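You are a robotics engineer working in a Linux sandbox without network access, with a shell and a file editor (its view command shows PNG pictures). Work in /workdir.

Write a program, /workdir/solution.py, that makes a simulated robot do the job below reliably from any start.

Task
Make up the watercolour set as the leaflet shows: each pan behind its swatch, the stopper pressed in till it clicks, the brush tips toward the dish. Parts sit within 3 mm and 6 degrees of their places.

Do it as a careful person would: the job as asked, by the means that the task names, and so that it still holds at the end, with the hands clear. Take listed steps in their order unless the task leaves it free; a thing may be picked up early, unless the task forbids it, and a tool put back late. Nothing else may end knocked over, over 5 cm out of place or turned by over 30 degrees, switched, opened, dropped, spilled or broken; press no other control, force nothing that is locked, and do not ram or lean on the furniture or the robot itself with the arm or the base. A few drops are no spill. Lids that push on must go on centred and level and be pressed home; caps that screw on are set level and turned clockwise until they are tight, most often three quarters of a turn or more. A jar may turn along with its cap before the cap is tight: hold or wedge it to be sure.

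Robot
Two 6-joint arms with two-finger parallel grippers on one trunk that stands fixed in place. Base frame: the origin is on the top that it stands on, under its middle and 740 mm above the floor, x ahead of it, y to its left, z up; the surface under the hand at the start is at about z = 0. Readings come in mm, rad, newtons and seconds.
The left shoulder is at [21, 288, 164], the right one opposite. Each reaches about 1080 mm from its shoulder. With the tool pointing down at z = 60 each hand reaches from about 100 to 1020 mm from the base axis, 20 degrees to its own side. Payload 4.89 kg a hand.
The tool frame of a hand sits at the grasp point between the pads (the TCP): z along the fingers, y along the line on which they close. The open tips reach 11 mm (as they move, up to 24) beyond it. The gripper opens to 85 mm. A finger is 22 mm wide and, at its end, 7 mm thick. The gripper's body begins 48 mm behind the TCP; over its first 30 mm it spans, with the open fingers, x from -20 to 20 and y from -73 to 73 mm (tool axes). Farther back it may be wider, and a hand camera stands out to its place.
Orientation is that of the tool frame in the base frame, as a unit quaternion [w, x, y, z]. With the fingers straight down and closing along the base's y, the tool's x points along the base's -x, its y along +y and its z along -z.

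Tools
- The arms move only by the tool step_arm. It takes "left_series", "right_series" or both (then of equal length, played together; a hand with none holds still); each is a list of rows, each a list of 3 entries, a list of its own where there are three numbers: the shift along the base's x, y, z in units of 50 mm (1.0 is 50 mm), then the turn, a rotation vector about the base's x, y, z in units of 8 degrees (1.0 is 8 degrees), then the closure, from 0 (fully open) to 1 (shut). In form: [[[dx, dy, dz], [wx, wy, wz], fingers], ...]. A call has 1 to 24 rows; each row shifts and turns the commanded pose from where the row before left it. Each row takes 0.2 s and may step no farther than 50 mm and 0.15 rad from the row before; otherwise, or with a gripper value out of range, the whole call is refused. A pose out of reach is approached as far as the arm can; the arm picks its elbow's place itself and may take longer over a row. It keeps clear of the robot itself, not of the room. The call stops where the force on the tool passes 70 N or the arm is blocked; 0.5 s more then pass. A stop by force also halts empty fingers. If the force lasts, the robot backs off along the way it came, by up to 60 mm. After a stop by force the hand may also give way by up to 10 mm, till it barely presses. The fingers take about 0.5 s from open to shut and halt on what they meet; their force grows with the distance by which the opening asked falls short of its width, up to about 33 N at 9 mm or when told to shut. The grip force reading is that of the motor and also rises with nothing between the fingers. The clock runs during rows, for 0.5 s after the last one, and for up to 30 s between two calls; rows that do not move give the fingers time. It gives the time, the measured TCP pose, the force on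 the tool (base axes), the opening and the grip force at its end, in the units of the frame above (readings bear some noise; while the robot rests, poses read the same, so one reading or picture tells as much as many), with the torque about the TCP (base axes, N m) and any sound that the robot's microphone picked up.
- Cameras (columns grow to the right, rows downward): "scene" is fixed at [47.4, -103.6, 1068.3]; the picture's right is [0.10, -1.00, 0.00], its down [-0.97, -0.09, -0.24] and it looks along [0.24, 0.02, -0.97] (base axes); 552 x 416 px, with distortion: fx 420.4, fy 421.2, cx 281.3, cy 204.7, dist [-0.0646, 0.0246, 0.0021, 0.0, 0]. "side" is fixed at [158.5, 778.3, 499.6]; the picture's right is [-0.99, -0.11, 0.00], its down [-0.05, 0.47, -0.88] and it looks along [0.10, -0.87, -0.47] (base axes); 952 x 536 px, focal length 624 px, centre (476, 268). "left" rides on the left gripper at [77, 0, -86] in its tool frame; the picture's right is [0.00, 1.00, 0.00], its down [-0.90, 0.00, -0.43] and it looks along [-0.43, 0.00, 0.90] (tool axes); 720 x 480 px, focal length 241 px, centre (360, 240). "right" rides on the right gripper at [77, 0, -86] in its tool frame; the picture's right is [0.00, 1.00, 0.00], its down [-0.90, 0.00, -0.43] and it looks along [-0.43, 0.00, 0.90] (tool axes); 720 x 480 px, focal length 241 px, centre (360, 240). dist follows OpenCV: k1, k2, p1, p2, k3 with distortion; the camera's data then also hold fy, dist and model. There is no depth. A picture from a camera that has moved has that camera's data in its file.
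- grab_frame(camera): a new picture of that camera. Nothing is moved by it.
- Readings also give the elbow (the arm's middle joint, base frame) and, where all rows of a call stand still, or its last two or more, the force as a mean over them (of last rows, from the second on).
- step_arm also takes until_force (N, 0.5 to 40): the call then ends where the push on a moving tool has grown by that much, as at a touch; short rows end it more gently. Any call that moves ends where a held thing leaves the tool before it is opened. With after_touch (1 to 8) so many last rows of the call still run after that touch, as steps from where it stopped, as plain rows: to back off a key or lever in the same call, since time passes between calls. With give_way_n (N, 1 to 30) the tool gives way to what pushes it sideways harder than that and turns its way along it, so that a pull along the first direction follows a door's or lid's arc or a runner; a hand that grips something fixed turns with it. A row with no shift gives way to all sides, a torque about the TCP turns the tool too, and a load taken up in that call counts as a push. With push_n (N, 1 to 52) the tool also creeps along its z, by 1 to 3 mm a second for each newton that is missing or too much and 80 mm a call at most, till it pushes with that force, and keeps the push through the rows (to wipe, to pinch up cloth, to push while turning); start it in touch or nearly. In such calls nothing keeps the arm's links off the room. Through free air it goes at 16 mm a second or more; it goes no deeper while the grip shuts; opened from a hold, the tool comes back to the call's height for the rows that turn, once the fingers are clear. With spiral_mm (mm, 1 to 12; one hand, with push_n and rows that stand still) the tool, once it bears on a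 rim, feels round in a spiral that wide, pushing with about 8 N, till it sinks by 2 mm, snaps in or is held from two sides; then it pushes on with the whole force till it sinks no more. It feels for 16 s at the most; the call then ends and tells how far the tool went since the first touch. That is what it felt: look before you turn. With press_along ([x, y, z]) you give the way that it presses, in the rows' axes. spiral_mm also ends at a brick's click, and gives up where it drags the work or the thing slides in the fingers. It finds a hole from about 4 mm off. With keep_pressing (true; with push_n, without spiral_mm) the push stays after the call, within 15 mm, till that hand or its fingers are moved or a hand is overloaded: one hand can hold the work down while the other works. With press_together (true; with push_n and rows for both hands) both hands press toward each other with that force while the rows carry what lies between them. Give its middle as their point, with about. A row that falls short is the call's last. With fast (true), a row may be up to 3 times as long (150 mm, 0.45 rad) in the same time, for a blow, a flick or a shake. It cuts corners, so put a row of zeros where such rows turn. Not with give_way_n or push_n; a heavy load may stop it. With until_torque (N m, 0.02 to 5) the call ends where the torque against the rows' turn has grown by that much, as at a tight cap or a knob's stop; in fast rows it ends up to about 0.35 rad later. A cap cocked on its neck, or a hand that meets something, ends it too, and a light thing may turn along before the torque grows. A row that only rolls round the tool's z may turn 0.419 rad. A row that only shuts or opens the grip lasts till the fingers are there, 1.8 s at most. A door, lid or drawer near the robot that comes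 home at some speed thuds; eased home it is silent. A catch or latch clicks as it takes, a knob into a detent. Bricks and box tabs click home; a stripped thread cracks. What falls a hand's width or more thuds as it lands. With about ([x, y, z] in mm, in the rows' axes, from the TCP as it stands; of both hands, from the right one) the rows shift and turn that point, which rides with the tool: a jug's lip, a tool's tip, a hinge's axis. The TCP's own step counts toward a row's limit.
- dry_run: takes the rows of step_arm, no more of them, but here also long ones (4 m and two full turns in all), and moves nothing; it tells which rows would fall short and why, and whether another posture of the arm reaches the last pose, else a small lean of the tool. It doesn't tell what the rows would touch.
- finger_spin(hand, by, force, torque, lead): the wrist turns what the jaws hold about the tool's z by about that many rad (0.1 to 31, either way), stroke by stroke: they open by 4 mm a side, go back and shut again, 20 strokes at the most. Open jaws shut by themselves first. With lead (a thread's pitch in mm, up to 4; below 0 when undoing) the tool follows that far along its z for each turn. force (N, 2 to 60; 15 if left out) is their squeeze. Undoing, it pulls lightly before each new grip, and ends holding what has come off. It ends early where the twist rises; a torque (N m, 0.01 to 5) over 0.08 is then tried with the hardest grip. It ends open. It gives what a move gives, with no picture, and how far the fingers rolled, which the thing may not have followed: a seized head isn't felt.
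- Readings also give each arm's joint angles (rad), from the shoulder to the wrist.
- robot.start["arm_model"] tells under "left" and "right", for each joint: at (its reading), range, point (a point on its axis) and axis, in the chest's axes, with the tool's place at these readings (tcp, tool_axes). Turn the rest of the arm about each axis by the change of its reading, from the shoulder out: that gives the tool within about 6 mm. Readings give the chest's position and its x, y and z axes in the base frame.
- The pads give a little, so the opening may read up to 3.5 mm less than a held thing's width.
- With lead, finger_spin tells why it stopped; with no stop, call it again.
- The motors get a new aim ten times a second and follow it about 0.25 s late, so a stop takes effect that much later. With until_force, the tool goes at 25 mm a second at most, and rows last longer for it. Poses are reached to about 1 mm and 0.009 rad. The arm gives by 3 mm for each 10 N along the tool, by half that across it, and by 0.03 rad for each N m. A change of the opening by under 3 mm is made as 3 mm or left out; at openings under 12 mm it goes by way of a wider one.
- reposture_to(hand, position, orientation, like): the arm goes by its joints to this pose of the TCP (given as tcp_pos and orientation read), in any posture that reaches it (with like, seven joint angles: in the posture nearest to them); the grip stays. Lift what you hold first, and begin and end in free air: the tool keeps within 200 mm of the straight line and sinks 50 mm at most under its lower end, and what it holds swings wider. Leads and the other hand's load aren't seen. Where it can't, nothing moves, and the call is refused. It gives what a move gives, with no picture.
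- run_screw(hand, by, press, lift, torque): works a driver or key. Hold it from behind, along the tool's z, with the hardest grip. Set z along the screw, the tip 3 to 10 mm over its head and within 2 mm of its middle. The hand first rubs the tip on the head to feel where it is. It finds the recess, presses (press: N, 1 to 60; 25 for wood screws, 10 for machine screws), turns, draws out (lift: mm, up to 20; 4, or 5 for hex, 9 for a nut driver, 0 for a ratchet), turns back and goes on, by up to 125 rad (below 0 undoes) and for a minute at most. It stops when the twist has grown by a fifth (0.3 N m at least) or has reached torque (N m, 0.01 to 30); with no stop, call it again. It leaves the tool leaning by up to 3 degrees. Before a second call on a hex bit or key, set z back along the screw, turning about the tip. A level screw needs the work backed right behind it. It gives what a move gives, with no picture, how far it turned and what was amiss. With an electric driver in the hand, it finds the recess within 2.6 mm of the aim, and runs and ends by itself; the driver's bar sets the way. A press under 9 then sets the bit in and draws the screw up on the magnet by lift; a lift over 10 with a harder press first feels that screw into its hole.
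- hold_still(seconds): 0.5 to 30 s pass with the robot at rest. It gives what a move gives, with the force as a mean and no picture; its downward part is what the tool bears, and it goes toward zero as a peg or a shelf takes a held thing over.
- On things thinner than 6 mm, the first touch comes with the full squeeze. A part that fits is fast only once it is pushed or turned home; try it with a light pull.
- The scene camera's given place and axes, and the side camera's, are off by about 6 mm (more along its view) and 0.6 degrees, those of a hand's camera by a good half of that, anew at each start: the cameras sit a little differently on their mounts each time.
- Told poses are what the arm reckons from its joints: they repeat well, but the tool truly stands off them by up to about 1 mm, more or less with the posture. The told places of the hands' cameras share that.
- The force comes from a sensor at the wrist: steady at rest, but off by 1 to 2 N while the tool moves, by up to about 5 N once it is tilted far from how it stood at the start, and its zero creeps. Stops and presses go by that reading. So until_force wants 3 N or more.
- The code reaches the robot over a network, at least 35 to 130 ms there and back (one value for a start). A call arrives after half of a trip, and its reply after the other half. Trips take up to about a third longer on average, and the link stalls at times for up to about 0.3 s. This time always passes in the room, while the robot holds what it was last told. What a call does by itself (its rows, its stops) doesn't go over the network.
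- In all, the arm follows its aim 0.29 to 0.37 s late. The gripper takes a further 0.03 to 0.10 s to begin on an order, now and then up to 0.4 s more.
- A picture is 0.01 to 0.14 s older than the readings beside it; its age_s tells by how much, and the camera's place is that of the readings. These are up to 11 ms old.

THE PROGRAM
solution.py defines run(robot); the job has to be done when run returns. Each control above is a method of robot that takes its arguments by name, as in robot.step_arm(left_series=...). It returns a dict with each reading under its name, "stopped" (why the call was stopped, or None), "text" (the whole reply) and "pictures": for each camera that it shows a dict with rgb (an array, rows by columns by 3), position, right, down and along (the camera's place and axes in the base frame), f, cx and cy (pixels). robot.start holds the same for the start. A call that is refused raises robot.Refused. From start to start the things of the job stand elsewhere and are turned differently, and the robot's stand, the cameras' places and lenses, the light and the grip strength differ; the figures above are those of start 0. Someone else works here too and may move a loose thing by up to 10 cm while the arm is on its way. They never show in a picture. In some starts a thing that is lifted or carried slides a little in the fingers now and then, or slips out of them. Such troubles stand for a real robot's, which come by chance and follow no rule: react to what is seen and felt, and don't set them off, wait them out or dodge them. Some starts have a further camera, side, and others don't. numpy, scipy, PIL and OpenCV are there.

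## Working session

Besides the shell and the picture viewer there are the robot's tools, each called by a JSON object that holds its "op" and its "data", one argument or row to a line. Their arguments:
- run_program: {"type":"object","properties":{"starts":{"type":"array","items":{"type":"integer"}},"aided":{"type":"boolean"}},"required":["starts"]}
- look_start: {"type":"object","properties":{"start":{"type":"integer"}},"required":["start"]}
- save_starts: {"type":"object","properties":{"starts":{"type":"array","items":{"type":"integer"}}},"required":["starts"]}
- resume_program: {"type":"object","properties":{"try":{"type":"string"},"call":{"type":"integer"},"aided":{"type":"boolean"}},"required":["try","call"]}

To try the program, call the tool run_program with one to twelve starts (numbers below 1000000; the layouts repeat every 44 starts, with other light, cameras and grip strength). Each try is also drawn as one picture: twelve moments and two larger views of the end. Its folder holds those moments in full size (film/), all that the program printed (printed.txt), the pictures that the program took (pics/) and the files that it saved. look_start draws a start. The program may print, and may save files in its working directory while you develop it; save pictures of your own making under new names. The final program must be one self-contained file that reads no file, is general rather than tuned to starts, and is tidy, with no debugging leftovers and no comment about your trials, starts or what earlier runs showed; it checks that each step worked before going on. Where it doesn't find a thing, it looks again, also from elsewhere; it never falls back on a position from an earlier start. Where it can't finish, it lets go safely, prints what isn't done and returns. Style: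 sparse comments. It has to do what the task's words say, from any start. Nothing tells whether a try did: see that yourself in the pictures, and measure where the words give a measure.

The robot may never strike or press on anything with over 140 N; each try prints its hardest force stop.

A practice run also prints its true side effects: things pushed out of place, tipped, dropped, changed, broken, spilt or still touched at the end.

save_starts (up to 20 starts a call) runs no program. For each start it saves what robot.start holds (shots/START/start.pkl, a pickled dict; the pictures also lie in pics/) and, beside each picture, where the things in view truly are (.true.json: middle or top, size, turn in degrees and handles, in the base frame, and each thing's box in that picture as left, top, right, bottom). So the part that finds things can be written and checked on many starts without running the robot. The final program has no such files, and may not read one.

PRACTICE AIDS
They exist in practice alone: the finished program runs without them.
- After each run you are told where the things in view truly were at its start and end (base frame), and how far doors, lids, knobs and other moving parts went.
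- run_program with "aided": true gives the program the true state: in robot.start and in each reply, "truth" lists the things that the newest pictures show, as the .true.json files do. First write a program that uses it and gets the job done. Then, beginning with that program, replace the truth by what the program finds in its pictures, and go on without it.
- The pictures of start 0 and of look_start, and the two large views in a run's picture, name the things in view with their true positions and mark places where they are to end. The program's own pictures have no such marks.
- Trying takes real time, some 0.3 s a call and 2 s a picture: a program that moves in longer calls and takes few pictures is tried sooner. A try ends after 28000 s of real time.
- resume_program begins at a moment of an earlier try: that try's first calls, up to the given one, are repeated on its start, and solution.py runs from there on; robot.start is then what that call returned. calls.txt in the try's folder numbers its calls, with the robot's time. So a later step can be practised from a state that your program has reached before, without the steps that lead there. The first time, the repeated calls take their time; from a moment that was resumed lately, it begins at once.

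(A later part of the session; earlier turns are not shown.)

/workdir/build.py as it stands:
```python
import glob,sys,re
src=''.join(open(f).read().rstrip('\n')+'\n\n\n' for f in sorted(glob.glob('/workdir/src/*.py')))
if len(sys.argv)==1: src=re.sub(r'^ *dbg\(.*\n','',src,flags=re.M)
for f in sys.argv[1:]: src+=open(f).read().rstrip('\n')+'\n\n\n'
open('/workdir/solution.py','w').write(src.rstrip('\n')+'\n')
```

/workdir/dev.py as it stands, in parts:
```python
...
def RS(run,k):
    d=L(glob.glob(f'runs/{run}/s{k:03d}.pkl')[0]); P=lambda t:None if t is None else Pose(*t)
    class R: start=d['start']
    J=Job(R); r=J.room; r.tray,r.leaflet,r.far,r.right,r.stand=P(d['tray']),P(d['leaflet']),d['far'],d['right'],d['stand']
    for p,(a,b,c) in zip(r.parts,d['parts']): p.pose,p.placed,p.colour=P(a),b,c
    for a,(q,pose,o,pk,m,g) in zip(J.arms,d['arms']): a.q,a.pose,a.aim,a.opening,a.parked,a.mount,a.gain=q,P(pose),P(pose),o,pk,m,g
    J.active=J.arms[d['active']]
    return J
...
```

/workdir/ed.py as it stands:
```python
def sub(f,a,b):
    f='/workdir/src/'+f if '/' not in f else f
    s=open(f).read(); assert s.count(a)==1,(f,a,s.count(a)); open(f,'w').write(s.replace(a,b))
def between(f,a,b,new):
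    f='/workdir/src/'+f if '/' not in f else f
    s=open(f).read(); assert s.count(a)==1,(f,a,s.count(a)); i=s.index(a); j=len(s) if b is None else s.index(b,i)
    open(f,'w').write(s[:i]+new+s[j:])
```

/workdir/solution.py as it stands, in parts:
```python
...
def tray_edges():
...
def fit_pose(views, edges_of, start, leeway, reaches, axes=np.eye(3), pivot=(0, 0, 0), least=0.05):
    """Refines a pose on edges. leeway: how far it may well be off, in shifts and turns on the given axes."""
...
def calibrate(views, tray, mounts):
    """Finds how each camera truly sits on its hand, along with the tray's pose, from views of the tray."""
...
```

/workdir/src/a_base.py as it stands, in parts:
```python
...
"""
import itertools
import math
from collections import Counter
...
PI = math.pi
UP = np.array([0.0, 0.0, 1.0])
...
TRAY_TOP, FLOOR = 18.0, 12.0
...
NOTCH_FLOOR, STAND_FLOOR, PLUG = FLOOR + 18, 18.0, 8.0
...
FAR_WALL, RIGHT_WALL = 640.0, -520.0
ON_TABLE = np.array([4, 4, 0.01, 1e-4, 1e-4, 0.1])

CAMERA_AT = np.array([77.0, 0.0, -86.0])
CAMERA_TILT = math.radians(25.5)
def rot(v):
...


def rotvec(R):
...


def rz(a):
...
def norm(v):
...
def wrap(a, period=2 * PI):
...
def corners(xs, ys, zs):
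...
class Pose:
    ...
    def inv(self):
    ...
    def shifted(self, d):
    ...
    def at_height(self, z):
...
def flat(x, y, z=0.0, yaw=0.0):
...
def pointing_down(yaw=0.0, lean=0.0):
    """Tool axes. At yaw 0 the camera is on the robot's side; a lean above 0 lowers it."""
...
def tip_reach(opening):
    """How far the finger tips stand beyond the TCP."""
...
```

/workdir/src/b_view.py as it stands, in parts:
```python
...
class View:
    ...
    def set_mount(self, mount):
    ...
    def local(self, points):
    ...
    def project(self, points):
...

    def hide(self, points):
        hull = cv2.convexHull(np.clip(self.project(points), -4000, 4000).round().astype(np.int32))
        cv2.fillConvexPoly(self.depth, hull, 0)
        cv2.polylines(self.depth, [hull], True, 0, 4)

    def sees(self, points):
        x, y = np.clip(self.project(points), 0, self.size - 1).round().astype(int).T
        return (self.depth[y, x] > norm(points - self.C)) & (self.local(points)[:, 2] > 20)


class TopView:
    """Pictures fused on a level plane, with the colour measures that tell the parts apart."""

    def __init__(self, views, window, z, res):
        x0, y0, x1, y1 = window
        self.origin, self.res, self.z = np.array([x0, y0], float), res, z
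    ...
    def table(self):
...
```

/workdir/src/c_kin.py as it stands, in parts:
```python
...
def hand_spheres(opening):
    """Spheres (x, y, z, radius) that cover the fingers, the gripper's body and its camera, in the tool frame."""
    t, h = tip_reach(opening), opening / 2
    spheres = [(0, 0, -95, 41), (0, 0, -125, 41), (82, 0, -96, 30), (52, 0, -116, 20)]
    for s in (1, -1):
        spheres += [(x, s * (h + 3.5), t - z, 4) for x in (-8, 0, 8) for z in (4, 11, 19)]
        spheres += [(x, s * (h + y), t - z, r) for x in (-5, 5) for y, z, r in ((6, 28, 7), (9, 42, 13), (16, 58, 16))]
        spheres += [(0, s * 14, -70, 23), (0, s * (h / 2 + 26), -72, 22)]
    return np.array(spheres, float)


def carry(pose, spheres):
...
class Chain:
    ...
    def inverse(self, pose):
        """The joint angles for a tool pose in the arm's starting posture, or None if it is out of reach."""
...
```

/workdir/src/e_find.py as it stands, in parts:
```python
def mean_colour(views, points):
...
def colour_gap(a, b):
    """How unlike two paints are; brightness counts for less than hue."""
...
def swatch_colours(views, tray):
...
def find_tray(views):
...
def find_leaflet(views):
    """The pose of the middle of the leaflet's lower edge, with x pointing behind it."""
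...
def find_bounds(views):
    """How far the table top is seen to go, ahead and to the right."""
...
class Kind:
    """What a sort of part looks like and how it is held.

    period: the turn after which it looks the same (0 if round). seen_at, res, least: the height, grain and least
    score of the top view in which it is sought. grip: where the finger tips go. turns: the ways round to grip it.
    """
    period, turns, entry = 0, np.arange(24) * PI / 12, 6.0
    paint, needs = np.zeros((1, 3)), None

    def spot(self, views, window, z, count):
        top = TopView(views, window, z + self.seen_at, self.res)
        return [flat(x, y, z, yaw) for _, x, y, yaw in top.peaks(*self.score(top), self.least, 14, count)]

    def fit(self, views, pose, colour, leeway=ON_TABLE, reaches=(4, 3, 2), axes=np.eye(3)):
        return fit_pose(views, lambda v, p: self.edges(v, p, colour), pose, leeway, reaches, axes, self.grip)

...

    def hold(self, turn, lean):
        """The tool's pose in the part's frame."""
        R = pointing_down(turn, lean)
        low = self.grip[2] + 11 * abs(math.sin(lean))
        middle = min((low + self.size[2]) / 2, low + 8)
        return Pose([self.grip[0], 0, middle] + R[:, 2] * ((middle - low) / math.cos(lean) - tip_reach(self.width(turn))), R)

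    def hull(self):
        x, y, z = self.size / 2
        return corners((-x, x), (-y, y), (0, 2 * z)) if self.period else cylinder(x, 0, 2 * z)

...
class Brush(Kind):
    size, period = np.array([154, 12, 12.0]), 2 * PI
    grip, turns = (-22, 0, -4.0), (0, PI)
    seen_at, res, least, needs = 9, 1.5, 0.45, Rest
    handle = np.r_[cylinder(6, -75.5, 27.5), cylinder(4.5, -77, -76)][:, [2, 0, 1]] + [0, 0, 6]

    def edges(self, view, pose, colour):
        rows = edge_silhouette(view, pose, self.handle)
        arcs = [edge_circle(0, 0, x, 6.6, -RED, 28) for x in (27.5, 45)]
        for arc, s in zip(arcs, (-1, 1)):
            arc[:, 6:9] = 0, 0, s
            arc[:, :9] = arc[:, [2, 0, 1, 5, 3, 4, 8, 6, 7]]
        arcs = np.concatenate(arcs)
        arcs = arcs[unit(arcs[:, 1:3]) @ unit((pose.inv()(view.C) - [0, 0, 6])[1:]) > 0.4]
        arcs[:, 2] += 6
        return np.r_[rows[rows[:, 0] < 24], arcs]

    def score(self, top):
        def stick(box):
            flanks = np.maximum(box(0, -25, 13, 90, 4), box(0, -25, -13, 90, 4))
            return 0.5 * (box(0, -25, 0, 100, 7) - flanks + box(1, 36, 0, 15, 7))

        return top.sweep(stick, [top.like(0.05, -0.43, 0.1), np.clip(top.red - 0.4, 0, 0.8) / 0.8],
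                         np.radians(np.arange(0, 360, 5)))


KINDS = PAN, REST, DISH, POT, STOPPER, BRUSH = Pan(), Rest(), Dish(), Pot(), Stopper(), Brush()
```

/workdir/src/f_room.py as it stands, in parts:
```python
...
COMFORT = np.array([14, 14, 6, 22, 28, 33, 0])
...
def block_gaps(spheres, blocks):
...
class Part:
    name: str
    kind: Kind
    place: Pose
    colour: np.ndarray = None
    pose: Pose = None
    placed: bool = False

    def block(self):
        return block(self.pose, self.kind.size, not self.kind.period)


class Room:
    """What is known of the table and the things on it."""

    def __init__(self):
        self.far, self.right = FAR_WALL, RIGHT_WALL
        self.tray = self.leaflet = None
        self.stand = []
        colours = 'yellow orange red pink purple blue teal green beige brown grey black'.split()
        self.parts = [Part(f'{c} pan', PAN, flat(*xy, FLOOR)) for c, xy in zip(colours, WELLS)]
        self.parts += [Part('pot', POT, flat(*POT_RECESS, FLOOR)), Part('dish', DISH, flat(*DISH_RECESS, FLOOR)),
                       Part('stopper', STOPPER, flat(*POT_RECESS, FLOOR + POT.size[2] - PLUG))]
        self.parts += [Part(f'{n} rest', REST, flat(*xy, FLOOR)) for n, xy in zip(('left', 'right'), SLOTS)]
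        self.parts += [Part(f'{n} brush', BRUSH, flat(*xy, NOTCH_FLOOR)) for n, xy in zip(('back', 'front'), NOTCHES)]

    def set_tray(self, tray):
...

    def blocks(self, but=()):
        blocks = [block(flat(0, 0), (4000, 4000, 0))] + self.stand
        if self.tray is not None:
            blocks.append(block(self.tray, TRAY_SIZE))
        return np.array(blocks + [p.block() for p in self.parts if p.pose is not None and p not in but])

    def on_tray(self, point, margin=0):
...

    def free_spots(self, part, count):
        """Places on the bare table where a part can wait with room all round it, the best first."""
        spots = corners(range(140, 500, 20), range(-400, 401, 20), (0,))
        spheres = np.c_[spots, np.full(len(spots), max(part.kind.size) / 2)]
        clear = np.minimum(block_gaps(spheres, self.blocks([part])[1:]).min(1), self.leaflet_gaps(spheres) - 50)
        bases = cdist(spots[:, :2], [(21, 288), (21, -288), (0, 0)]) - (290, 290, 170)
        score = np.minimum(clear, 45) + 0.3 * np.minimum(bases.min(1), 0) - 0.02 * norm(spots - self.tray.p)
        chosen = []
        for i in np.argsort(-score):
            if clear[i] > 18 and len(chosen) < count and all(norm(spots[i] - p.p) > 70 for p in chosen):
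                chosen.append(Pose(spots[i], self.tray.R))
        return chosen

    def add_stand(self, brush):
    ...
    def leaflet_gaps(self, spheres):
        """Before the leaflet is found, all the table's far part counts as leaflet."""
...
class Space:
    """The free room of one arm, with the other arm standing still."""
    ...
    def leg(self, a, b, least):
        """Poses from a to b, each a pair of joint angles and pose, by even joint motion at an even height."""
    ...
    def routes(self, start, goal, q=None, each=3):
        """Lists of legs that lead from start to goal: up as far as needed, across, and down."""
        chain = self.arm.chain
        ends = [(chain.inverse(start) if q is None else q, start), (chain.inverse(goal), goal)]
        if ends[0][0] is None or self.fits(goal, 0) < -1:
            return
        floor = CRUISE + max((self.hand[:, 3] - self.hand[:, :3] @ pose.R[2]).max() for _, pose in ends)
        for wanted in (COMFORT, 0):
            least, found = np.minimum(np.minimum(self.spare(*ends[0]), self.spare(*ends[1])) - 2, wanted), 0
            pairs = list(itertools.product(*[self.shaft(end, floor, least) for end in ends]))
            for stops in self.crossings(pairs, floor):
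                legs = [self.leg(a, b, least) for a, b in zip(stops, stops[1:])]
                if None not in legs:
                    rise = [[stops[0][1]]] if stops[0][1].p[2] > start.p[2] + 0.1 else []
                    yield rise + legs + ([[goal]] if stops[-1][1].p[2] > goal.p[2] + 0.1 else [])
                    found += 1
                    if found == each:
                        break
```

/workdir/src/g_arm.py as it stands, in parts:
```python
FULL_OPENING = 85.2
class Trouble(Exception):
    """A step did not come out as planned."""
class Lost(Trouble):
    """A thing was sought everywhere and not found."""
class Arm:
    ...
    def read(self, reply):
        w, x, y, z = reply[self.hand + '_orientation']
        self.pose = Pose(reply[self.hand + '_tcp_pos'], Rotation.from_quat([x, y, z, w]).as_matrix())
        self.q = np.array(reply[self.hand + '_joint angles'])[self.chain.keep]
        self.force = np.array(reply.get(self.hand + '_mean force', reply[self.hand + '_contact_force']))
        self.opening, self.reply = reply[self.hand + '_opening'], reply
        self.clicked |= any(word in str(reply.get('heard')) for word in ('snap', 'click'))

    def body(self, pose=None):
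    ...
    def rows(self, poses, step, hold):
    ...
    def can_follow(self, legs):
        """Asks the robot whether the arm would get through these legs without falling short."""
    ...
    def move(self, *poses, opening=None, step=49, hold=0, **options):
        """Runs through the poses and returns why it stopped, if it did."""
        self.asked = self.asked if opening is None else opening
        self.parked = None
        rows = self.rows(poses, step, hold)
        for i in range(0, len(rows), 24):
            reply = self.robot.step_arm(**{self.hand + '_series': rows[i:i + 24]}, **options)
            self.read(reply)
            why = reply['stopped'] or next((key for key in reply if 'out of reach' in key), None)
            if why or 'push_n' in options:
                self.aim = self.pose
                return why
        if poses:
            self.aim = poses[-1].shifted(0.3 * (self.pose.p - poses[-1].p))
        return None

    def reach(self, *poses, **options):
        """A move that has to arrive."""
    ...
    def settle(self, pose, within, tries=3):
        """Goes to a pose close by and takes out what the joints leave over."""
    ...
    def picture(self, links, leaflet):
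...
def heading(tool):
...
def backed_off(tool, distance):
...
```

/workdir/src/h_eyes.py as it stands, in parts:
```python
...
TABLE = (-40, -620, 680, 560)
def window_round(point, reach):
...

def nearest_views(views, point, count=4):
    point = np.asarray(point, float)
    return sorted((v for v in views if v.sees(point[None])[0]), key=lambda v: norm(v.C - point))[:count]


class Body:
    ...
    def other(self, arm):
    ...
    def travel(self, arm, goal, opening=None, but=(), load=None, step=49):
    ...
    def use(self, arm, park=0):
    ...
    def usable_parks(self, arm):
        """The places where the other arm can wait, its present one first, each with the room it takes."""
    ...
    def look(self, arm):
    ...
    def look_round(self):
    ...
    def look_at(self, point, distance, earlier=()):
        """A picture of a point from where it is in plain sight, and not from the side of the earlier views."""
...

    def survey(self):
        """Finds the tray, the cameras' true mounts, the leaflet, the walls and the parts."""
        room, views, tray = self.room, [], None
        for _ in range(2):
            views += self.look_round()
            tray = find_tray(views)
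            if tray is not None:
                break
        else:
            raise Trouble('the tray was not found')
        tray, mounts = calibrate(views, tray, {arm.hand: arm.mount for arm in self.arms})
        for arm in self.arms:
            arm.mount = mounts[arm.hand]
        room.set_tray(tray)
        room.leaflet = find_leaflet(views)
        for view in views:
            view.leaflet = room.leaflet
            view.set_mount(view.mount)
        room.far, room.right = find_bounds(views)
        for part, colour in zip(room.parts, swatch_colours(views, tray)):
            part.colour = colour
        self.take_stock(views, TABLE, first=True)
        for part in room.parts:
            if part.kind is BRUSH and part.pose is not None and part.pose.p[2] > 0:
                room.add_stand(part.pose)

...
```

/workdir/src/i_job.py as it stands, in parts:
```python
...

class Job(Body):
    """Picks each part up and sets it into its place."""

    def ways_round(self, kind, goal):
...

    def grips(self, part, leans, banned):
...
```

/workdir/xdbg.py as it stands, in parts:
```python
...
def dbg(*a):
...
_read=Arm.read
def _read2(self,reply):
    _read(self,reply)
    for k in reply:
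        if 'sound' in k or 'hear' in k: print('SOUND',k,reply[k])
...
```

View /workdir/v/a.png

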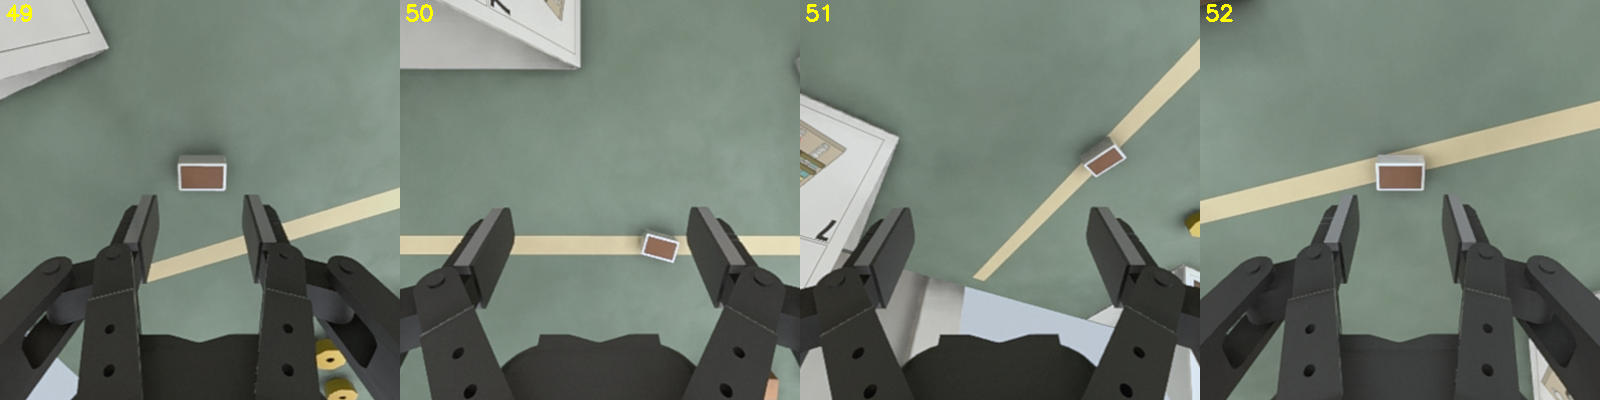

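```bash
cd /workdir && cp -r src src_014 && python - <<'E'
from ed import *
sub('a_base.py',"import itertools\n","import copy\nimport itertools\n")
sub('a_base.py',"ON_TABLE = np.array([4, 4, 0.01, 1e-4, 1e-4, 0.1])\n","ON_TABLE = np.array([4, 4, 0.01, 1e-4, 1e-4, 0.1])\nANYHOW = np.array([4, 4, 5, 0.2, 0.2, 0.1])\n")
# views
between('b_view.py',"    def hide(self, points):","    def sees(self","""    def hide(self, points):
        hull = cv2.convexHull(np.clip(self.project(points), -4000, 4000).round().astype(np.int32))
        cv2.fillConvexPoly(self.depth, hull, 0)
        cv2.polylines(self.depth, [hull], True, 0, 4)

    def without(self, solids):
        \"\"\"A copy in which some convex solids count as hidden.\"\"\"
        depth, view = self.depth.copy(), copy.copy(self)
        view._depth = depth
        for solid in solids:
            if self.local(solid)[:, 2].min() > 20:
                view.hide(solid)
        return view

""")
sub('c_kin.py',"""        spheres += [(x, s * (h + y), t - z, r) for x in (-5, 5) for y, z, r in ((6, 28, 7), (9, 42, 13), (16, 58, 16))]
""","""        spheres += [(x, s * (h + y), t - z, r) for x in (-5, 5)
                    for y, z, r in ((8, 11, 4), (9.5, 18, 4.5), (7, 28, 7), (9, 42, 13), (16, 58, 16))]
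""")
# kinds
between('e_find.py',"    def hold(self, turn, lean):","    def hull(self)","""    def hold(self, turn, lean, rise=0.0):
        \"\"\"The tool's pose in the part's frame.\"\"\"
        R = pointing_down(turn, lean)
        low = self.grip[2] + rise + 11 * abs(math.sin(lean))
        middle = min((low + self.size[2]) / 2, low + 8)
        ahead = (middle - low) / math.cos(lean) - tip_reach(self.width(turn))
        return Pose([self.grip[0], 0, middle] + R[:, 2] * ahead, R)

""")
sub('e_find.py',"""    score of the top view in which it is sought. grip: where the finger tips go. turns: the ways round to grip it.
""","""    score of the top view in which it is sought. grip: where the finger tips go, and rise: how much higher they may
    go. turns: the ways round to grip it. entry: how deep it goes into its place. needs: what it rests on there.
""")
sub('e_find.py',"    period, turns, entry = 0, np.arange(24) * PI / 12, 6.0\n","    period, turns, entry, rise = 0, np.arange(24) * PI / 12, 6.0, 3.8\n")
sub('e_find.py',"    grip, turns = (-22, 0, -4.0), (0, PI)\n","    grip, turns, rise = (-22, 0, -4.0), (0, PI), 5.5\n")
# room
sub('f_room.py',"""    placed: bool = False

    def block(self):
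        return block(self.pose, self.kind.size, not self.kind.period)
""","""    placed: bool = False
    doubted: bool = True

    def block(self):
        solid = self.solid()
        pose = flat(*solid.mean(0)[:2], solid[:, 2].min(), self.pose.yaw)
        return block(pose, np.ptp(pose.inv()(solid), axis=0), not self.kind.period)

    def solid(self):
        return self.pose(self.kind.hull())

    def has_colour(self, view, pose):
        return self.kind is not PAN or colour_gap(mean_colour([view], pose(PAN.paint)), self.colour) < 0.3

    def sits_right(self, pose, tray):
        off = (tray @ self.place).inv() @ pose
        turn = abs(wrap(off.yaw, self.kind.period)) if self.kind.period else 0
        return norm(off.p[:2]) < 1.9 and abs(off.p[2]) < 2.5 and max(turn, off.tilt) < 0.07
""")
sub('f_room.py',"        self.stand = []\n","        self.stand, self.tray_doubted = [], False\n")
sub('f_room.py',"""    def blocks(self, but=()):
""","""    def supports(self, part):
        return [p for p in self.parts if type(p.kind) is part.kind.needs]

    def blocks(self, but=()):
""")
sub('f_room.py',"""                legs = [self.leg(a, b, least) for a, b in zip(stops, stops[1:])]
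""","""                legs = [self.leg(a, b, np.r_[least[:-1], 0]) for a, b in zip(stops, stops[1:])]
""")
# arm
sub('g_arm.py',"""            reply = self.robot.step_arm(**{self.hand + '_series': rows[i:i + 24]}, **options)
            self.read(reply)
            why = reply['stopped'] or next((key for key in reply if 'out of reach' in key), None)
            if why or 'push_n' in options:
""","""            try:
                reply = self.robot.step_arm(**{self.hand + '_series': rows[i:i + 24]}, **options)
            except self.robot.Refused as refusal:
                raise Trouble(f'a move was refused: {refusal}') from refusal
            self.read(reply)
            why = reply['stopped'] or next((key for key in reply if 'out of reach' in key), None)
            if why:
""")
sub('g_arm.py',"""        self.force = np.array(reply.get(self.hand + '_mean force', reply[self.hand + '_contact_force']))
        self.opening, self.reply = reply[self.hand + '_opening'], reply
""","""        self.opening, self.clock = reply[self.hand + '_opening'], reply['t']
""")
# eyes
between('h_eyes.py',"    def survey(self):",None,'''    def locate_tray(self):
        """Looks round for the tray. Gives the views, and the cameras' true mounts as these show them."""
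        views = []
        for _ in range(2):
            views += self.look_round()
            tray = find_tray(views)
            if tray is not None:
                tray, mounts = calibrate(views, tray, {arm.hand: arm.mount for arm in self.arms})
                self.room.set_tray(tray)
                self.room.tray_doubted = False
                return views, mounts
        raise Lost('the tray was not found')

    def survey(self):
        """Finds the tray, the cameras' true mounts, the leaflet, the walls and the parts."""
        room = self.room
        views, mounts = self.locate_tray()
        for arm in self.arms:
            arm.mount = mounts[arm.hand]
        room.leaflet = find_leaflet(views)
        for view in views:
            view.leaflet = room.leaflet
            view.set_mount(view.mount)
        room.far, room.right = find_bounds(views)
        for part, colour in zip(room.parts, swatch_colours(views, room.tray)):
            part.colour = colour
        self.take_stock(views, TABLE, laid_out=True)
        for part in room.parts:
            if part.kind is BRUSH and part.pose is not None and part.pose.p[2] > 0:
                room.add_stand(part.pose)

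    def see_tray(self, view, near, solids=()):
        """The tray as this very picture shows it, round a point and apart from what stands in front."""
        room = self.room
        view = view.without([p.solid() for p in room.parts if p.placed] + list(solids))
        edges = tray_edges()
        edges = edges[norm(room.tray(edges[:, :3]) - near) < 170]
        for reaches in ((4, 2, 2), (10, 6, 3, 2), (20, 12, 6, 3, 2)):
            fit = fit_pose([view], lambda v, p: edges, room.tray, (3, 3, 1, 0.004, 0.004, 0.02), reaches,
                           pivot=room.tray.inv()(near))
            if fit.support > 0.7:
                break
        dbg('  tray', fit.support, fit.count, fit.pose.p - room.tray.p, np.degrees(fit.pose.yaw - room.tray.yaw))
        if fit.support < 0.62:
            room.tray_doubted = True
            raise Trouble('the tray is not where it was')
        room.set_tray(fit.pose)
        return fit.pose

    def guesses(self, kind, views, window, laid_out):
        """Rough poses for loose things of one kind. As first laid out, they stand on the table or the brush stand."""
        room = self.room
        levels = [0.0, STAND_FLOOR] if kind is BRUSH else [0.0]
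        poses = [] if laid_out else [room.tray @ p.place for p in room.parts if p.kind is kind and not p.placed]
        for z in levels if laid_out else (0.0, 9.0, TRAY_TOP, 28.0):
            for pose in kind.spot(views, window, z, 30 if kind is PAN else 8):
                on_leaflet = room.leaflet is not None and room.leaflet_gaps(np.r_[pose.p[:2], 0, 0][None])[0] < 3
                if not on_leaflet and not (z == 0 and room.on_tray(pose.p)):
                    poses.append(pose)
        return [pose for pose in poses if in_window(pose, window)]

    def sightings(self, kind, views, window, laid_out):
        """Loose things of one kind, each as its quality, pose and colour."""
        found, distinct = [], []
        for pose in self.guesses(kind, views, window, laid_out):
            near = nearest_views(views, pose(kind.seen_at * UP))
            colour = mean_colour(near, pose(kind.paint))
            fits = [(kind.fit(near, pose, colour), 0.1 * (pose.p[2] in (9.0, 28.0)))]
            if not laid_out and len(near) > 1:
                fits.append((kind.fit(near, pose, colour, ANYHOW, (5, 4, 3, 2)), 0.08))
            found += [(fit.support - doubt, fit.pose, colour) for fit, doubt in fits
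                      if fit.support - doubt > 0.45 and fit.count > 20 and self.room.could_lie(kind, fit.pose)]
        for sighting in sorted(found, key=lambda s: -s[0]):
            if all(norm(sighting[1].p[:2] - s[1].p[:2]) > 14 for s in distinct):
                distinct.append(sighting)
        return distinct

    def take_stock(self, views, window, laid_out=False):
        """Brings the places of the loose parts in a window up to date."""
        for kind in KINDS:
            alike = [p for p in self.room.parts if p.kind is kind]
            wanted = [p for p in alike if not p.placed and (p.doubted or in_window(p.pose, window))]
            if not wanted:
                continue
            taken = [p.pose for p in alike if p not in wanted]
            found = [s for s in self.sightings(kind, views, window, laid_out)
                     if all(norm(s[1].p[:2] - pose.p[:2]) > 12 for pose in taken)]
            cost = np.full((len(wanted), len(found) + len(wanted)), 1.0)
            for (i, part), (j, (quality, pose, colour)) in itertools.product(enumerate(wanted), enumerate(found)):
                cost[i, j] = 0.5 * (1 - quality) + (3 * colour_gap(colour, part.colour) if kind is PAN else 0)
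                if part.pose is not None:
                    cost[i, j] += 0.05 * min(norm(pose.p - part.pose.p) / 50, 1) - 0.1
            for i, j in zip(*linear_sum_assignment(cost)):
                part = wanted[i]
                if j < len(found):
                    part.pose, part.doubted = found[j][1], False
                    dbg('stock', part.name, part.pose.p, np.degrees(part.pose.yaw), np.degrees(part.pose.tilt), found[j][0], cost[i, j])
                elif not part.doubted:
                    part.doubted = len(nearest_views(views, part.pose(kind.size[2] * UP))) > 1

    def search(self, part):
        """Looks for a part round the place where it was last, then all over the table."""
        if part.pose is not None:
            point, views = np.r_[part.pose.p[:2], 10], []
            for distance in (220, 220, 290):
                views += self.look_at(point, distance, views)
                if len(views) > 1:
                    self.take_stock(views, window_round(point, 150))
                    if not part.doubted:
                        return
        views = self.look_round()
        self.take_stock(views, TABLE)
        for x, y in itertools.product((70, 200, 540), (-420, -250, -100, 100, 250, 400)):
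            if not part.doubted:
                return
            point = np.array([x, y, 10.0])
            more = self.look_at(point, 240)
            views += more
            if more:
                self.take_stock(nearest_views(views, point, 3), window_round(point, 130))
        if part.doubted:
            raise Lost(f'the {part.name} was not found')
''')
sub('h_eyes.py',"def nearest_views(","""def in_window(pose, window):
    return ((pose.p[:2] > window[:2]) & (pose.p[:2] < window[2:])).all()


def nearest_views(""")
sub('f_room.py',"""    def free_spots(self, part, count):""","""    def could_lie(self, kind, pose):
        \"\"\"Whether a pose is neither sunk into the table or the tray, nor in the air with nothing near.\"\"\"
        spheres = carry(pose, kind.spheres())
        low = (spheres[:, 2] - spheres[:, 3]).min()
        if self.on_tray(pose.p, -10):
            return low > FLOOR - 4
        return low > -3 and (low < 3 or kind is BRUSH or block_gaps(spheres, self.blocks()).min() < 3)

    def free_spots(self, part, count):""")
E
python - <<'E'
from ed import *
between('i_job.py',"LEANS =","class Job(Body)",'''# Ways to grip, in the order in which they are tried: the tool's leans, and whether the fingers stay high.
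STYLES = [(np.radians(leans), high) for leans, high in (([0, -12, 12], 0), ([-24, 22], 0), ([0, -12], 1), ([-36], 0),
                                                        ([-48], 0))]
LOOK_FROM, HOVER = 42.0, 16.0
TRIES, TIME_ALLOWED = 7, 2700


@dataclass
class Grasp:
    part: Part
    arm: Arm
    park: int
    turn: float
    lean: float
    opening: float
    held: Pose
    goal: Pose = None
    bias: Pose = None

    @property
    def key(self):
        return self.arm.hand, round(math.degrees(self.turn)), round(math.degrees(self.lean))

    @property
    def width(self):
        return self.part.kind.width(self.turn)

    @property
    def holds(self):
        return abs(self.arm.opening + 0.7 - self.width) < 3.3

    def load(self):
        """Spheres round the held part, with room for it to slide down and for long ends to droop."""
        kind = self.part.kind
        spheres = kind.spheres()
        spheres[:, 2] -= 4 + 0.3 * np.maximum(np.abs(spheres[:, 0] - kind.grip[0]) - 40, 0)
        return carry(self.held, spheres)


class Odds:
    """Where a hole may truly be, about the place that the pictures give for it."""
    OFFSETS = corners(np.linspace(-2, 2, 17), np.linspace(-2, 2, 17), (0,))
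    ENTERS = cdist(OFFSETS, OFFSETS, 'chebyshev') < 0.55

    def __init__(self):
        self.odds = (1 + (norm(self.OFFSETS) / 0.6) ** 2) ** -2

    def missed(self, at):
        self.odds[np.abs(self.OFFSETS - at)[:, :2].max(1) < 0.6] *= 0.25

    def best(self):
        return self.OFFSETS[(self.ENTERS @ self.odds).argmax()]


def lifted(tool):
    return backed_off(tool, 24).shifted(3 * UP)


def ways_round(kind, goal):
    turns = {0: np.arange(12) * PI / 6, PI: (0, PI), 2 * PI: (0,)}[kind.period]
    return [goal @ flat(0, 0, 0, turn) for turn in turns]


''')
between('i_job.py',"class Job(Body)",None,'''class Planner(Body):
    """Chooses the hand and the grip for a part."""

    def grips(self, part, style, banned):
        """The ways to grip a part where it lies, best first."""
        kind, options = part.kind, []
        leans, high = style
        for arm in self.arms:
            parks, spaces = self.usable_parks(arm), {}
            for turn, lean in itertools.product(kind.turns, leans):
                hold = kind.hold(turn, lean, high * kind.rise)
                tool = part.pose @ hold
                stops = [(arm.chain.inverse(p), p) for p in (tool, backed_off(tool, LOOK_FROM))]
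                if any(q is None for q, _ in stops):
                    continue
                for (park, others), slack in itertools.product(parks, (13, 7)):
                    opening = kind.width(turn) + slack
                    if (park, opening) not in spaces:
                        spaces[park, opening] = Space(self.room, arm, others, opening, [part])
                    spare = np.min([spaces[park, opening].spare(q, p, 1) for q, p in stops], 0)
                    grasp = Grasp(part, arm, park, turn, lean, opening, hold.inv())
                    if spare.min() > 0 and grasp.key not in banned:
                        cost = (0.4 * (arm is not self.active) + 0.5 * (park != parks[0][0]) + (park > 0)
                                + 0.15 * (13 - slack) - 0.2 * min(spare[-1], 5) + 0.06 * max(COMFORT - spare)
                                + 3 * abs(lean) + 0.3 * abs(stops[0][0][5]) + norm(tool.p - arm.chain.point[0]) / 500
                                + (kind.period and abs(math.sin(turn - kind.turns[0]))))
                        options.append((cost, grasp, others))
                        break
        return [option[1:] for option in sorted(options, key=lambda o: o[0])]

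    def deliveries(self, grasp, others, goals, start):
        """The poses at the goals to which a grip can bring its part, each with the way there from start."""
        room, arm, part, hold = self.room, grasp.arm, grasp.part, grasp.held.inv()
        space = Space(room, arm, others, grasp.width + 6, [part] + room.supports(part))
        loaded = Space(room, arm, others, grasp.width, [part], grasp.load())
        roll = arm.chain.inverse(start)
        for goal in goals if roll is not None else ():
            options = []
            for pose in ways_round(part.kind, goal):
                tool = pose @ hold
                q = arm.chain.inverse(tool)
                spare = np.full(1, -1) if q is None else space.spare(q, tool, 0.2)
                if spare.min() > 0:
                    off = max(norm(tool(CAMERA_AT)[:2] - room.tray((-25, 20, 0))[:2]), 60)
                    options.append((0.2 * abs(q[5] - roll[5]) + off / 60 + 0.06 * max(COMFORT - spare), pose))
            for _, pose in sorted(options, key=lambda o: o[0])[:2]:
                for legs in itertools.islice(loaded.routes(start, (pose @ hold).shifted(HOVER * UP)), 1):
                    yield pose, legs + [[pose @ hold]]

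    def plan(self, part, goals, banned):
        """A grip that also lets the part be carried to one of the goals and be let go there."""
        for style in STYLES:
            tried = Counter()
            for grasp, others in self.grips(part, style, banned):
                arm, tool = grasp.arm, part.pose @ grasp.held.inv()
                tried[arm, grasp.lean] += 1
                if tried[arm, grasp.lean] > 4:
                    continue
                for grasp.goal, carry_legs in self.deliveries(grasp, others, goals, lifted(tool)):
                    self.use(arm, grasp.park)
                    space = Space(self.room, arm, others, grasp.opening)
                    for legs in itertools.islice(space.routes(arm.pose, backed_off(tool, LOOK_FROM), arm.q), 1):
                        if arm.can_follow(legs + [[tool], [lifted(tool)]] + carry_legs):
                            return grasp
        return None


class Job(Planner):
    """Picks each part up and sets it into its place."""
    holding = None

    def look_before_grip(self, part, view):
        """The part's exact pose, provided that it still lies where it was seen."""
        kind, was = part.kind, part.pose
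        fit = kind.fit([view], was, part.colour, reaches=(6, 3, 2))
        rivals = [kind.fit([view], pose, part.colour)
                  for pose in kind.spot([view], window_round(was.p, max(kind.size) + 20), was.p[2], 2)]
        dbg('pre', part.name, fit.support, fit.count, fit.pose.p - was.p)
        if (fit.support < 0.55 or not part.has_colour(view, fit.pose) or norm(fit.pose.p - was.p) > 5
                or any(r.support > fit.support and 4 < norm(r.pose.p - fit.pose.p) < 18 for r in rivals)):
            raise Trouble(f'the {part.name} is not where it was')
        return fit.pose if kind.period else Pose(fit.pose.p, was.R)

    def take(self, grasp):
        arm, part, hold = grasp.arm, grasp.part, grasp.held.inv()
        self.travel(arm, backed_off(part.pose @ hold, LOOK_FROM), grasp.opening)
        view = self.look(arm)
        part.pose = self.look_before_grip(part, view)
        tool = (part.pose @ hold).shifted(arm.pose.p - view.tool.p)
        arm.reach(backed_off(tool, 24), step=25)
        if arm.move(tool, step=5, until_force=6):
            dbg('met', arm.pose.p - tool.p)
            raise Trouble(f'the fingers met something at the {part.name}')
        arm.settle(tool, 0.8, 2)
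        arm.move(opening=0, hold=3)
        dbg('grip', arm.opening, arm.force, 'at', arm.pose.p - tool.p)
        if not grasp.holds:
            raise Trouble(f'the fingers missed the {part.name}')
        view = self.look(arm)
        fit = part.kind.fit([view], part.pose, part.colour, ON_TABLE if part.pose.tilt < 0.01 else ANYHOW / 4)
        if fit.support < 0.5:
            raise Trouble(f'the {part.name} does not sit well in the fingers')
        part.pose = fit.pose
        grasp.held, grasp.bias = view.tool.inv() @ fit.pose, flat(0, 0)
        grasp.bias = self.in_hand(view, grasp).pose.inv() @ fit.pose
        dbg('held', fit.support, grasp.held.p, 'bias', grasp.bias.p, np.degrees(rotvec(grasp.bias.R)))

    @staticmethod
    def in_hand(view, grasp):
        """The held part in a picture. It can slide down between the pads, and swing about the line between them."""
        kind, colour = grasp.part.kind, grasp.part.colour
        start, axes = view.tool @ grasp.held @ grasp.bias.inv(), rz(heading(view.tool))
        leeway = (0.03, 0.3, 4, 0.003, 0.03, 0.01 if kind.period else 1e-4)
        best, pivot = None, start(kind.grip)
        for swing, slide in itertools.product((0, 0.15, -0.15), (0, 4, 8, 12)):
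            turn = rot(swing * axes[:, 1])
            guess = Pose(pivot + turn @ (start.p - pivot) - slide * UP, turn @ start.R)
            fit = kind.fit([view], guess, colour, leeway, (5, 3, 2), axes)
            if best is None or fit.support > best.support + 0.06:
                best = fit
            if best.support > 0.8:
                break
        best.pose = best.pose @ grasp.bias
        return best

    @staticmethod
    def check_held(grasp):
        if not grasp.holds:
            raise Trouble(f'the {grasp.part.name} slipped out of the fingers')

    def lift(self, grasp):
        tool, self.holding = grasp.arm.aim, grasp
        grasp.arm.reach(tool.shifted(3 * UP), lifted(tool), step=12)
        self.check_held(grasp)

    def carry_over(self, grasp):
        hover = (grasp.goal @ grasp.held.inv()).shifted(HOVER * UP)
        self.travel(grasp.arm, hover, None, [grasp.part], grasp.load(), 36)
        self.check_held(grasp)

    def put(self, grasp, place):
        """Sets the held part into its place, given in the tray's frame."""
        arm, part, kind, odds = grasp.arm, grasp.part, grasp.part.kind, Odds()
        for attempt in range(12):
            view = self.look(arm)
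            fit = self.in_hand(view, grasp)
            if fit.support < 0.45:
                raise Trouble(f'the {part.name} has turned in the fingers')
            goal = self.see_tray(view, self.room.tray(place.p), [fit.pose(kind.hull())]) @ place
            goal = goal @ flat(0, 0, 0, 0 if kind.period else (goal.inv() @ fit.pose).yaw)
            dbg('  hand', fit.support, 'slid', (grasp.held.inv() @ view.tool.inv() @ fit.pose).p, np.degrees(rotvec((grasp.held.inv() @ view.tool.inv() @ fit.pose).R)), 'rel', (goal.inv() @ fit.pose).p, np.degrees(rotvec((goal.inv() @ fit.pose).R)))
            if attempt:
                odds.missed(goal.inv()(fit.pose.p))
            seat = goal @ Pose(odds.best()) @ fit.pose.inv() @ arm.pose
            above = seat.shifted((kind.entry + 2) * UP)
            if attempt:
                arm.reach(arm.aim.at_height(above.p[2]))
            arm.settle(above, 0.35)
            arm.move(arm.aim.shifted(-(kind.entry + 4.5) * UP), step=2, until_force=7)
            dbg('  down', attempt, 'aim', odds.best()[:2], 'end', (arm.pose.p - seat.p) @ goal.R, arm.force @ goal.R, arm.moment @ goal.R)
            self.check_held(grasp)
            if arm.pose.p[2] - seat.p[2] < kind.entry - 3.2:
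                part.pose = self.room.tray @ place
                return
        raise Trouble(f'the {part.name} does not go into its place')

    def let_go(self, grasp):
        arm, self.holding = grasp.arm, None
        arm.move(opening=grasp.width + 6, hold=3)
        arm.reach(backed_off(arm.aim, 14), backed_off(arm.aim, LOOK_FROM), step=14, hold=1)

    def set_down(self, grasp):
        """Lowers the held part until it stands on what is below it."""
        arm = grasp.arm
        arm.move(arm.aim.shifted(-((arm.pose @ grasp.held).p[2] + 3) * UP), step=4, until_force=7)
        self.check_held(grasp)
        pose = arm.pose @ grasp.held
        grasp.part.pose = flat(*pose.p[:2], 0, pose.yaw)
        self.let_go(grasp)

    def put_aside(self, grasp):
        arm = grasp.arm
        arm.move(arm.pose.shifted(12 * UP), step=6)
        spots = self.room.free_spots(grasp.part, 6)
        for grasp.goal, _ in self.deliveries(grasp, self.other(arm).body(), spots, arm.pose):
            with suppress(Trouble):
                self.carry_over(grasp)
                break
            self.check_held(grasp)
        self.set_down(grasp)

    def free_hand(self):
        """After a trouble: sets down what is still held, and draws the open hand back."""
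        arm, grasp = self.active, self.holding
        if grasp is not None:
            with suppress(Trouble):
                self.check_held(grasp)
                self.put_aside(grasp)
            if self.holding is not None:
                grasp.part.pose, self.holding = flat(*arm.pose.p[:2]), None
        with suppress(Trouble):
            if arm.asked == 0:
                arm.move(opening=min(FULL_OPENING, arm.opening + 8), hold=3)
            if arm.pose.p[2] < 70:
                arm.move(backed_off(arm.pose, 30), step=15)

    def press_home(self, part):
        """Presses on the stopper's top with shut fingers until it clicks."""
        arm, top = self.active, part.pose((part.kind.size[2] + tip_reach(0)) * UP)
        space = Space(self.room, arm, self.other(arm).body(), 0)
        tools = [Pose(top, pointing_down(heading(arm.pose) + turn)) for turn in (0, 1, -1, 2, -2, 3)]
        tool = next((t for t in tools if space.fits(t.shifted(3 * UP), 0) > 0), None)
        if tool is None:
            raise Trouble('the stopper cannot be pressed from here')
        self.travel(arm, tool.shifted(16 * UP), 0)
        arm.move(hold=2)
        for force in (24, 38):
            arm.settle(tool.shifted(6 * UP), 0.6, 2)
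            arm.move(tool.shifted(-18 * UP), step=1.5, until_force=force)
            dbg('press', arm.pose.p - tool.p, arm.force, arm.clicked)
            if arm.clicked:
                break
        arm.reach(tool.shifted(8 * UP), tool.shifted(30 * UP), step=12)
        arm.move(opening=50, hold=3)
        if not any(a.clicked for a in self.arms):
            raise Trouble('the stopper did not click')

    def seen_in_place(self, part, view, tray):
        guess = (tray @ part.place).shifted((part.kind is STOPPER and not part.placed) * 1.4 * UP)
        fit = part.kind.fit([view], guess, part.colour)
        dbg('seated', part.name, fit.support, fit.count, (guess.inv() @ fit.pose).p, np.degrees((guess.inv() @ fit.pose).yaw))
        return fit.support > 0.5 and fit.count > 15 and part.sits_right(fit.pose, tray) and part.has_colour(view, fit.pose)

    def fetch(self, part, banned):
        """Brings a part to its place, or first to a spot where it can be gripped as its place needs."""
        grasp = self.plan(part, [self.room.tray @ part.place], banned)
        direct = grasp is not None
        grasp = grasp or self.plan(part, self.room.free_spots(part, 3), banned)
        if grasp is None:
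            banned.clear()
            raise Trouble(f'there is no way to grip the {part.name}')
        dbg('plan', part.name, grasp.key, grasp.park, grasp.opening, grasp.arm.clock, direct)
        place = self.room.tray.inv() @ grasp.goal
        banned.add(grasp.key)
        self.take(grasp)
        self.lift(grasp)
        banned.clear()
        self.carry_over(grasp)
        if not direct:
            self.set_down(grasp)
            return
        self.put(grasp, place)
        self.let_go(grasp)
        view = self.look(grasp.arm)
        if not self.seen_in_place(part, view, self.see_tray(view, part.pose.p, [part.solid()])):
            raise Trouble(f'the {part.name} does not sit in its place')
        part.pose = self.room.tray @ part.place

    @property
    def late(self):
        return max(arm.clock for arm in self.arms) > TIME_ALLOWED

    def attend(self, part):
        """Keeps at one part until it is in its place or the tries are spent."""
        room, banned = self.room, set()
        for _ in range(TRIES):
            try:
                if room.tray_doubted:
                    self.locate_tray()
                if part.doubted:
                    was = part.pose
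                    self.search(part)
                    if was is not None and norm(part.pose.p - was.p) > 8:
                        banned.clear()
                if not part.sits_right(part.pose, room.tray):
                    self.fetch(part, banned)
                if part.sits_right(part.pose, room.tray):
                    if part.kind is STOPPER:
                        self.press_home(part)
                    part.placed = True
                    return
            except Trouble as trouble:
                print(f'{part.name}: {trouble}')
                self.free_hand()
                part.doubted = True
                if isinstance(trouble, Lost) or self.late:
                    return

    def inspect(self):
        """Looks the tray over. A part that another one rests on is vouched for by that one."""
        room, views, seen = self.room, [], set()
        for _ in range(3):
            for view in self.look_at(room.tray((0, 0, TRAY_TOP)), 210, views):
                views.append(view)
                tray = self.see_tray(view, room.tray.p)
                for part in reversed(room.parts):
                    if part.placed and part not in seen and self.seen_in_place(part, view, tray):
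                        seen |= {part, *room.supports(part)}
            if all(part in seen for part in room.parts if part.placed):
                return
        for part in room.parts:
            if part.placed and part not in seen:
                print(f'The {part.name} is not seen in its place')
                part.placed, part.doubted = False, True

    def make_up(self):
        room = self.room
        self.survey()
        for _ in range(3):
            for part in room.parts:
                if not part.placed and all(p.placed for p in room.supports(part)) and not self.late:
                    self.attend(part)
            try:
                if room.tray_doubted:
                    self.locate_tray()
                self.inspect()
            except Trouble as trouble:
                print(f'Looking the set over: {trouble}')
                continue
            if all(part.placed for part in room.parts):
                return

    def withdraw(self):
        self.free_hand()
        for arm in (self.active, self.other(self.active)):
            with suppress(Trouble):
                self.park(arm)


def run(robot):
    job = Job(robot)
    try:
        job.make_up()
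    except Trouble as trouble:
        print(f'Stopped: {trouble}')
    job.withdraw()
    missing = [part.name for part in job.room.parts if not part.placed]
    print(f'Not done: {", ".join(missing)}.' if missing else 'The set is made up.')
''')
sub('/workdir/xdbg.py',"    _read(self,reply)\n","    _read(self,reply); self.force=np.array(reply[self.hand+'_contact_force']); self.moment=np.array(reply[self.hand+'_moment'])\n")
sub('/workdir/dev.py',"p.pose,p.placed,p.colour=P(a),b,c","p.pose,p.placed,p.colour,p.doubted=P(a),b,c,a is None")
E
cat t9.py; python build.py xdbg.py && python -m pyflakes solution.py 2>/dev/null | head
```

```text
exec(open('dev.py').read())
_d=dbg
for s in map(int,sys.argv[1:]):
    class R: start=geo.load(s)
    J=Job(R); Arm.can_follow=lambda s,l:True; J.use=lambda a,p=0:None; V=survey_views(s); J.look_round=lambda:V; dbg=lambda *a:None
    t=time.time(); J.survey(); print('START',s,round(time.time()-t,1),[p.name for p in J.room.parts if p.pose is None])
    for a in J.arms: a.pose=a.parks[0]; a.q=a.chain.inverse(a.pose); a.parked=0
    out=[]
    for p in J.room.parts:
        if p.pose is None: continue
        t=time.time(); g=J.plan(p,[J.room.tray@p.place],set())
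        if g is None: out.append(f'\n   !!{p.name} {p.pose.p[:2].round()} {np.degrees(p.pose.yaw):.0f} NONE ({time.time()-t:.1f}s)\n')
        else:
            out.append(f'{p.name.split()[0]}:{g.arm.hand[0]}'+(f' park{g.park}' if g.park else '')+(f' lean{np.degrees(g.lean):.0f}@{p.pose.p[:2].round()}' if g.lean else '')+(' X' if p.kind.period and abs(np.sin(g.turn))>.5 else '')+(' tight' if g.opening-p.kind.width(g.turn)<10 else '')+(f' ({time.time()-t:.1f}s)' if time.time()-t>1 else ''))
            J.active=g.arm; J.other(g.arm).parked=g.park; g.arm.parked=None
        p.placed=True; J.room.set_tray(J.room.tray)
    print(', '.join(out))
```

```bash
cd /workdir && python - <<'E'
from ed import *
sub('h_eyes.py',"if not on_leaflet and not (z == 0 and room.on_tray(pose.p)):","if not on_leaflet and not (room.on_tray(pose.p) and (laid_out or z == 0)):")
sub('h_eyes.py',"    def sightings(self, kind, views, window, laid_out):\n        \"\"\"Loose things of one kind, each as its quality, pose and colour.\"\"\"","    def sightings(self, kind, views, window, laid_out, known):\n        \"\"\"Things of one kind other than the known ones, each as its quality, pose and colour.\"\"\"")
sub('h_eyes.py',"self.room.could_lie(kind, fit.pose)]","self.room.could_lie(kind, fit.pose, known)]")
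sub('h_eyes.py',"""            taken = [p.pose for p in alike if p not in wanted]
            found = [s for s in self.sightings(kind, views, window, laid_out)
                     if all(norm(s[1].p[:2] - pose.p[:2]) > 12 for pose in taken)]
""","""            found = self.sightings(kind, views, window, laid_out, [p for p in alike if p not in wanted])
""")
between('f_room.py',"    def could_lie(self","    def free_spots",'''    def could_lie(self, kind, pose, others):
        """Whether a pose is neither sunk into the table, the tray or other parts, nor up in the air."""
        spheres = carry(pose, kind.spheres())
        low = (spheres[:, 2] - spheres[:, 3]).min()
        if any((block_gaps(spheres, [part.block()]) < -2.9).mean() > 0.2 for part in others):
            return False
        if self.on_tray(pose.p, -10):
            return low > FLOOR - 4
        return low > -3 and (low < 3 or kind is BRUSH or block_gaps(spheres, self.blocks()).min() < 3)

''')
E
python build.py xdbg.py; time python t9.py 0 1 5 9 11 14 15 19 20 25 30
```

```text
START 0 9.7 []
yellow:l lean-12@[303. 109.], orange:l, red:l, pink:l lean-12@[309. 329.], purple:l, blue:l, teal:l, green:l, beige:l, brown:r, grey:r lean-12@[110.  35.], black:l, pot:l lean12@[ 250. -462.] (2.1s), dish:l (1.2s), stopper:r, left:r X, right:r lean-12@[  99. -148.] X, back:r, front:r
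START 1 9.8 []
yellow:l lean-12@[129. 183.], orange:l lean-12@[128. 233.], red:l lean-12@[316. 283.], pink:r (1.6s), purple:l, blue:r, teal:r, green:r, beige:r park1, brown:r park1, grey:l, black:r, pot:l park1 lean-12@[  34. -157.], dish:l park1, stopper:r, left:r lean-12@[118.  64.] X, right:r lean-12@[ 170. -205.] X, back:r, front:r
START 5 9.1 []
yellow:l, orange:l, red:l, pink:l, purple:l lean-12@[249. 277.], blue:r park1 lean12@[124. 324.], teal:l, green:l, beige:r, brown:l, grey:l, black:r, pot:l (2.3s), dish:l park1, stopper:r, left:r X, right:r X, back:r, front:r
START 9 9.5 []
yellow:l, orange:l, red:l, pink:l, purple:l, blue:l lean-12@[230. 246.], teal:l, green:l, beige:l, brown:l, grey:l, black:l, pot:l lean12@[ 189. -403.] (2.6s), dish:l (1.2s), stopper:r, left:r X, right:r X, back:r, front:r
START 11 10.3 []
yellow:l, orange:l lean-12@[128. 182.], red:l, pink:l lean-12@[289. 331.], purple:l, blue:r, teal:r, green:l, beige:l lean-12@[135. 238.], brown:l, grey:l, black:l, pot:l lean22@[86. 31.] (2.4s), dish:l park1, stopper:r lean-12@[ 230. -267.], left:l lean12@[ 178. -397.] (1.9s), right:l park1 X, back:r, front:r
START 14 9.9 []
yellow:l X, orange:l lean12@[131. 241.], red:l lean-12@[319. 274.], pink:r, purple:r, blue:r park1 lean-36@[135. 323.], teal:l lean-12@[197. 241.], green:l lean-12@[267. 275.], beige:r, brown:r (1.7s), grey:l, black:l lean-12@[171. 193.], pot:l lean-12@[109. 168.], dish:l lean12@[ 179. -337.] (1.3s), stopper:r lean-12@[ 176. -225.], left:l lean12@[  96. -151.] X, right:l lean12@[  15. -136.] X, back:r, front:r
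START 15 7.9 []
yellow:l, orange:l, red:l, pink:l, purple:l, blue:r, teal:l, green:l, beige:r park1, brown:l, grey:l, black:l lean-12@[263. 287.], pot:r, dish:l lean12@[ 110. -158.], stopper:r, left:l X, right:l park1 lean-24@[ 51. -75.], back:r, front:r
START 19 8.4 []
yellow:l, orange:l lean-12@[158. 236.], red:l, pink:r park1, purple:l, blue:l lean12@[294. 389.], teal:l lean-12@[282. 315.], green:l, beige:r, brown:l, grey:l, black:l, pot:l, dish:l park1, stopper:r, left:r X, right:l park1 lean12@[  72. -303.], back:r, front:r
START 20 8.2 []
yellow:l, orange:l lean12@[112.  47.], red:l, pink:l, purple:l, blue:r, teal:r, green:r, beige:r park1, brown:l lean-12@[293. 327.], grey:l, black:l, pot:r, dish:l (2.0s), stopper:r, left:r lean22@[ 196. -461.] X (7.0s), right:r lean-12@[ 113. -169.] X, back:r, front:r
START 25 9.2 []
yellow:l, orange:l, red:l, pink:r, purple:r, blue:l lean-12@[146. 235.], teal:l, green:l, beige:l lean-12@[119. 190.], brown:l, grey:l, black:l, pot:r, dish:l lean12@[ 188. -342.] (1.3s), stopper:r, left:r X, right:r lean-12@[ 119. -157.] X, back:r, front:r
START 30 9.2 []
yellow:l, orange:l lean-12@[178. 224.], red:l, pink:l, purple:l, blue:r (2.1s), teal:l, green:l, beige:r lean12@[198. 342.], brown:l lean-12@[317. 401.], grey:l, black:l, pot:l, dish:r, stopper:r lean-12@[ 284. -196.], left:l park1 X, right:r X, back:r, front:r
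real	2m59.341s
user	3m28.844s
sys	0m7.860s
```

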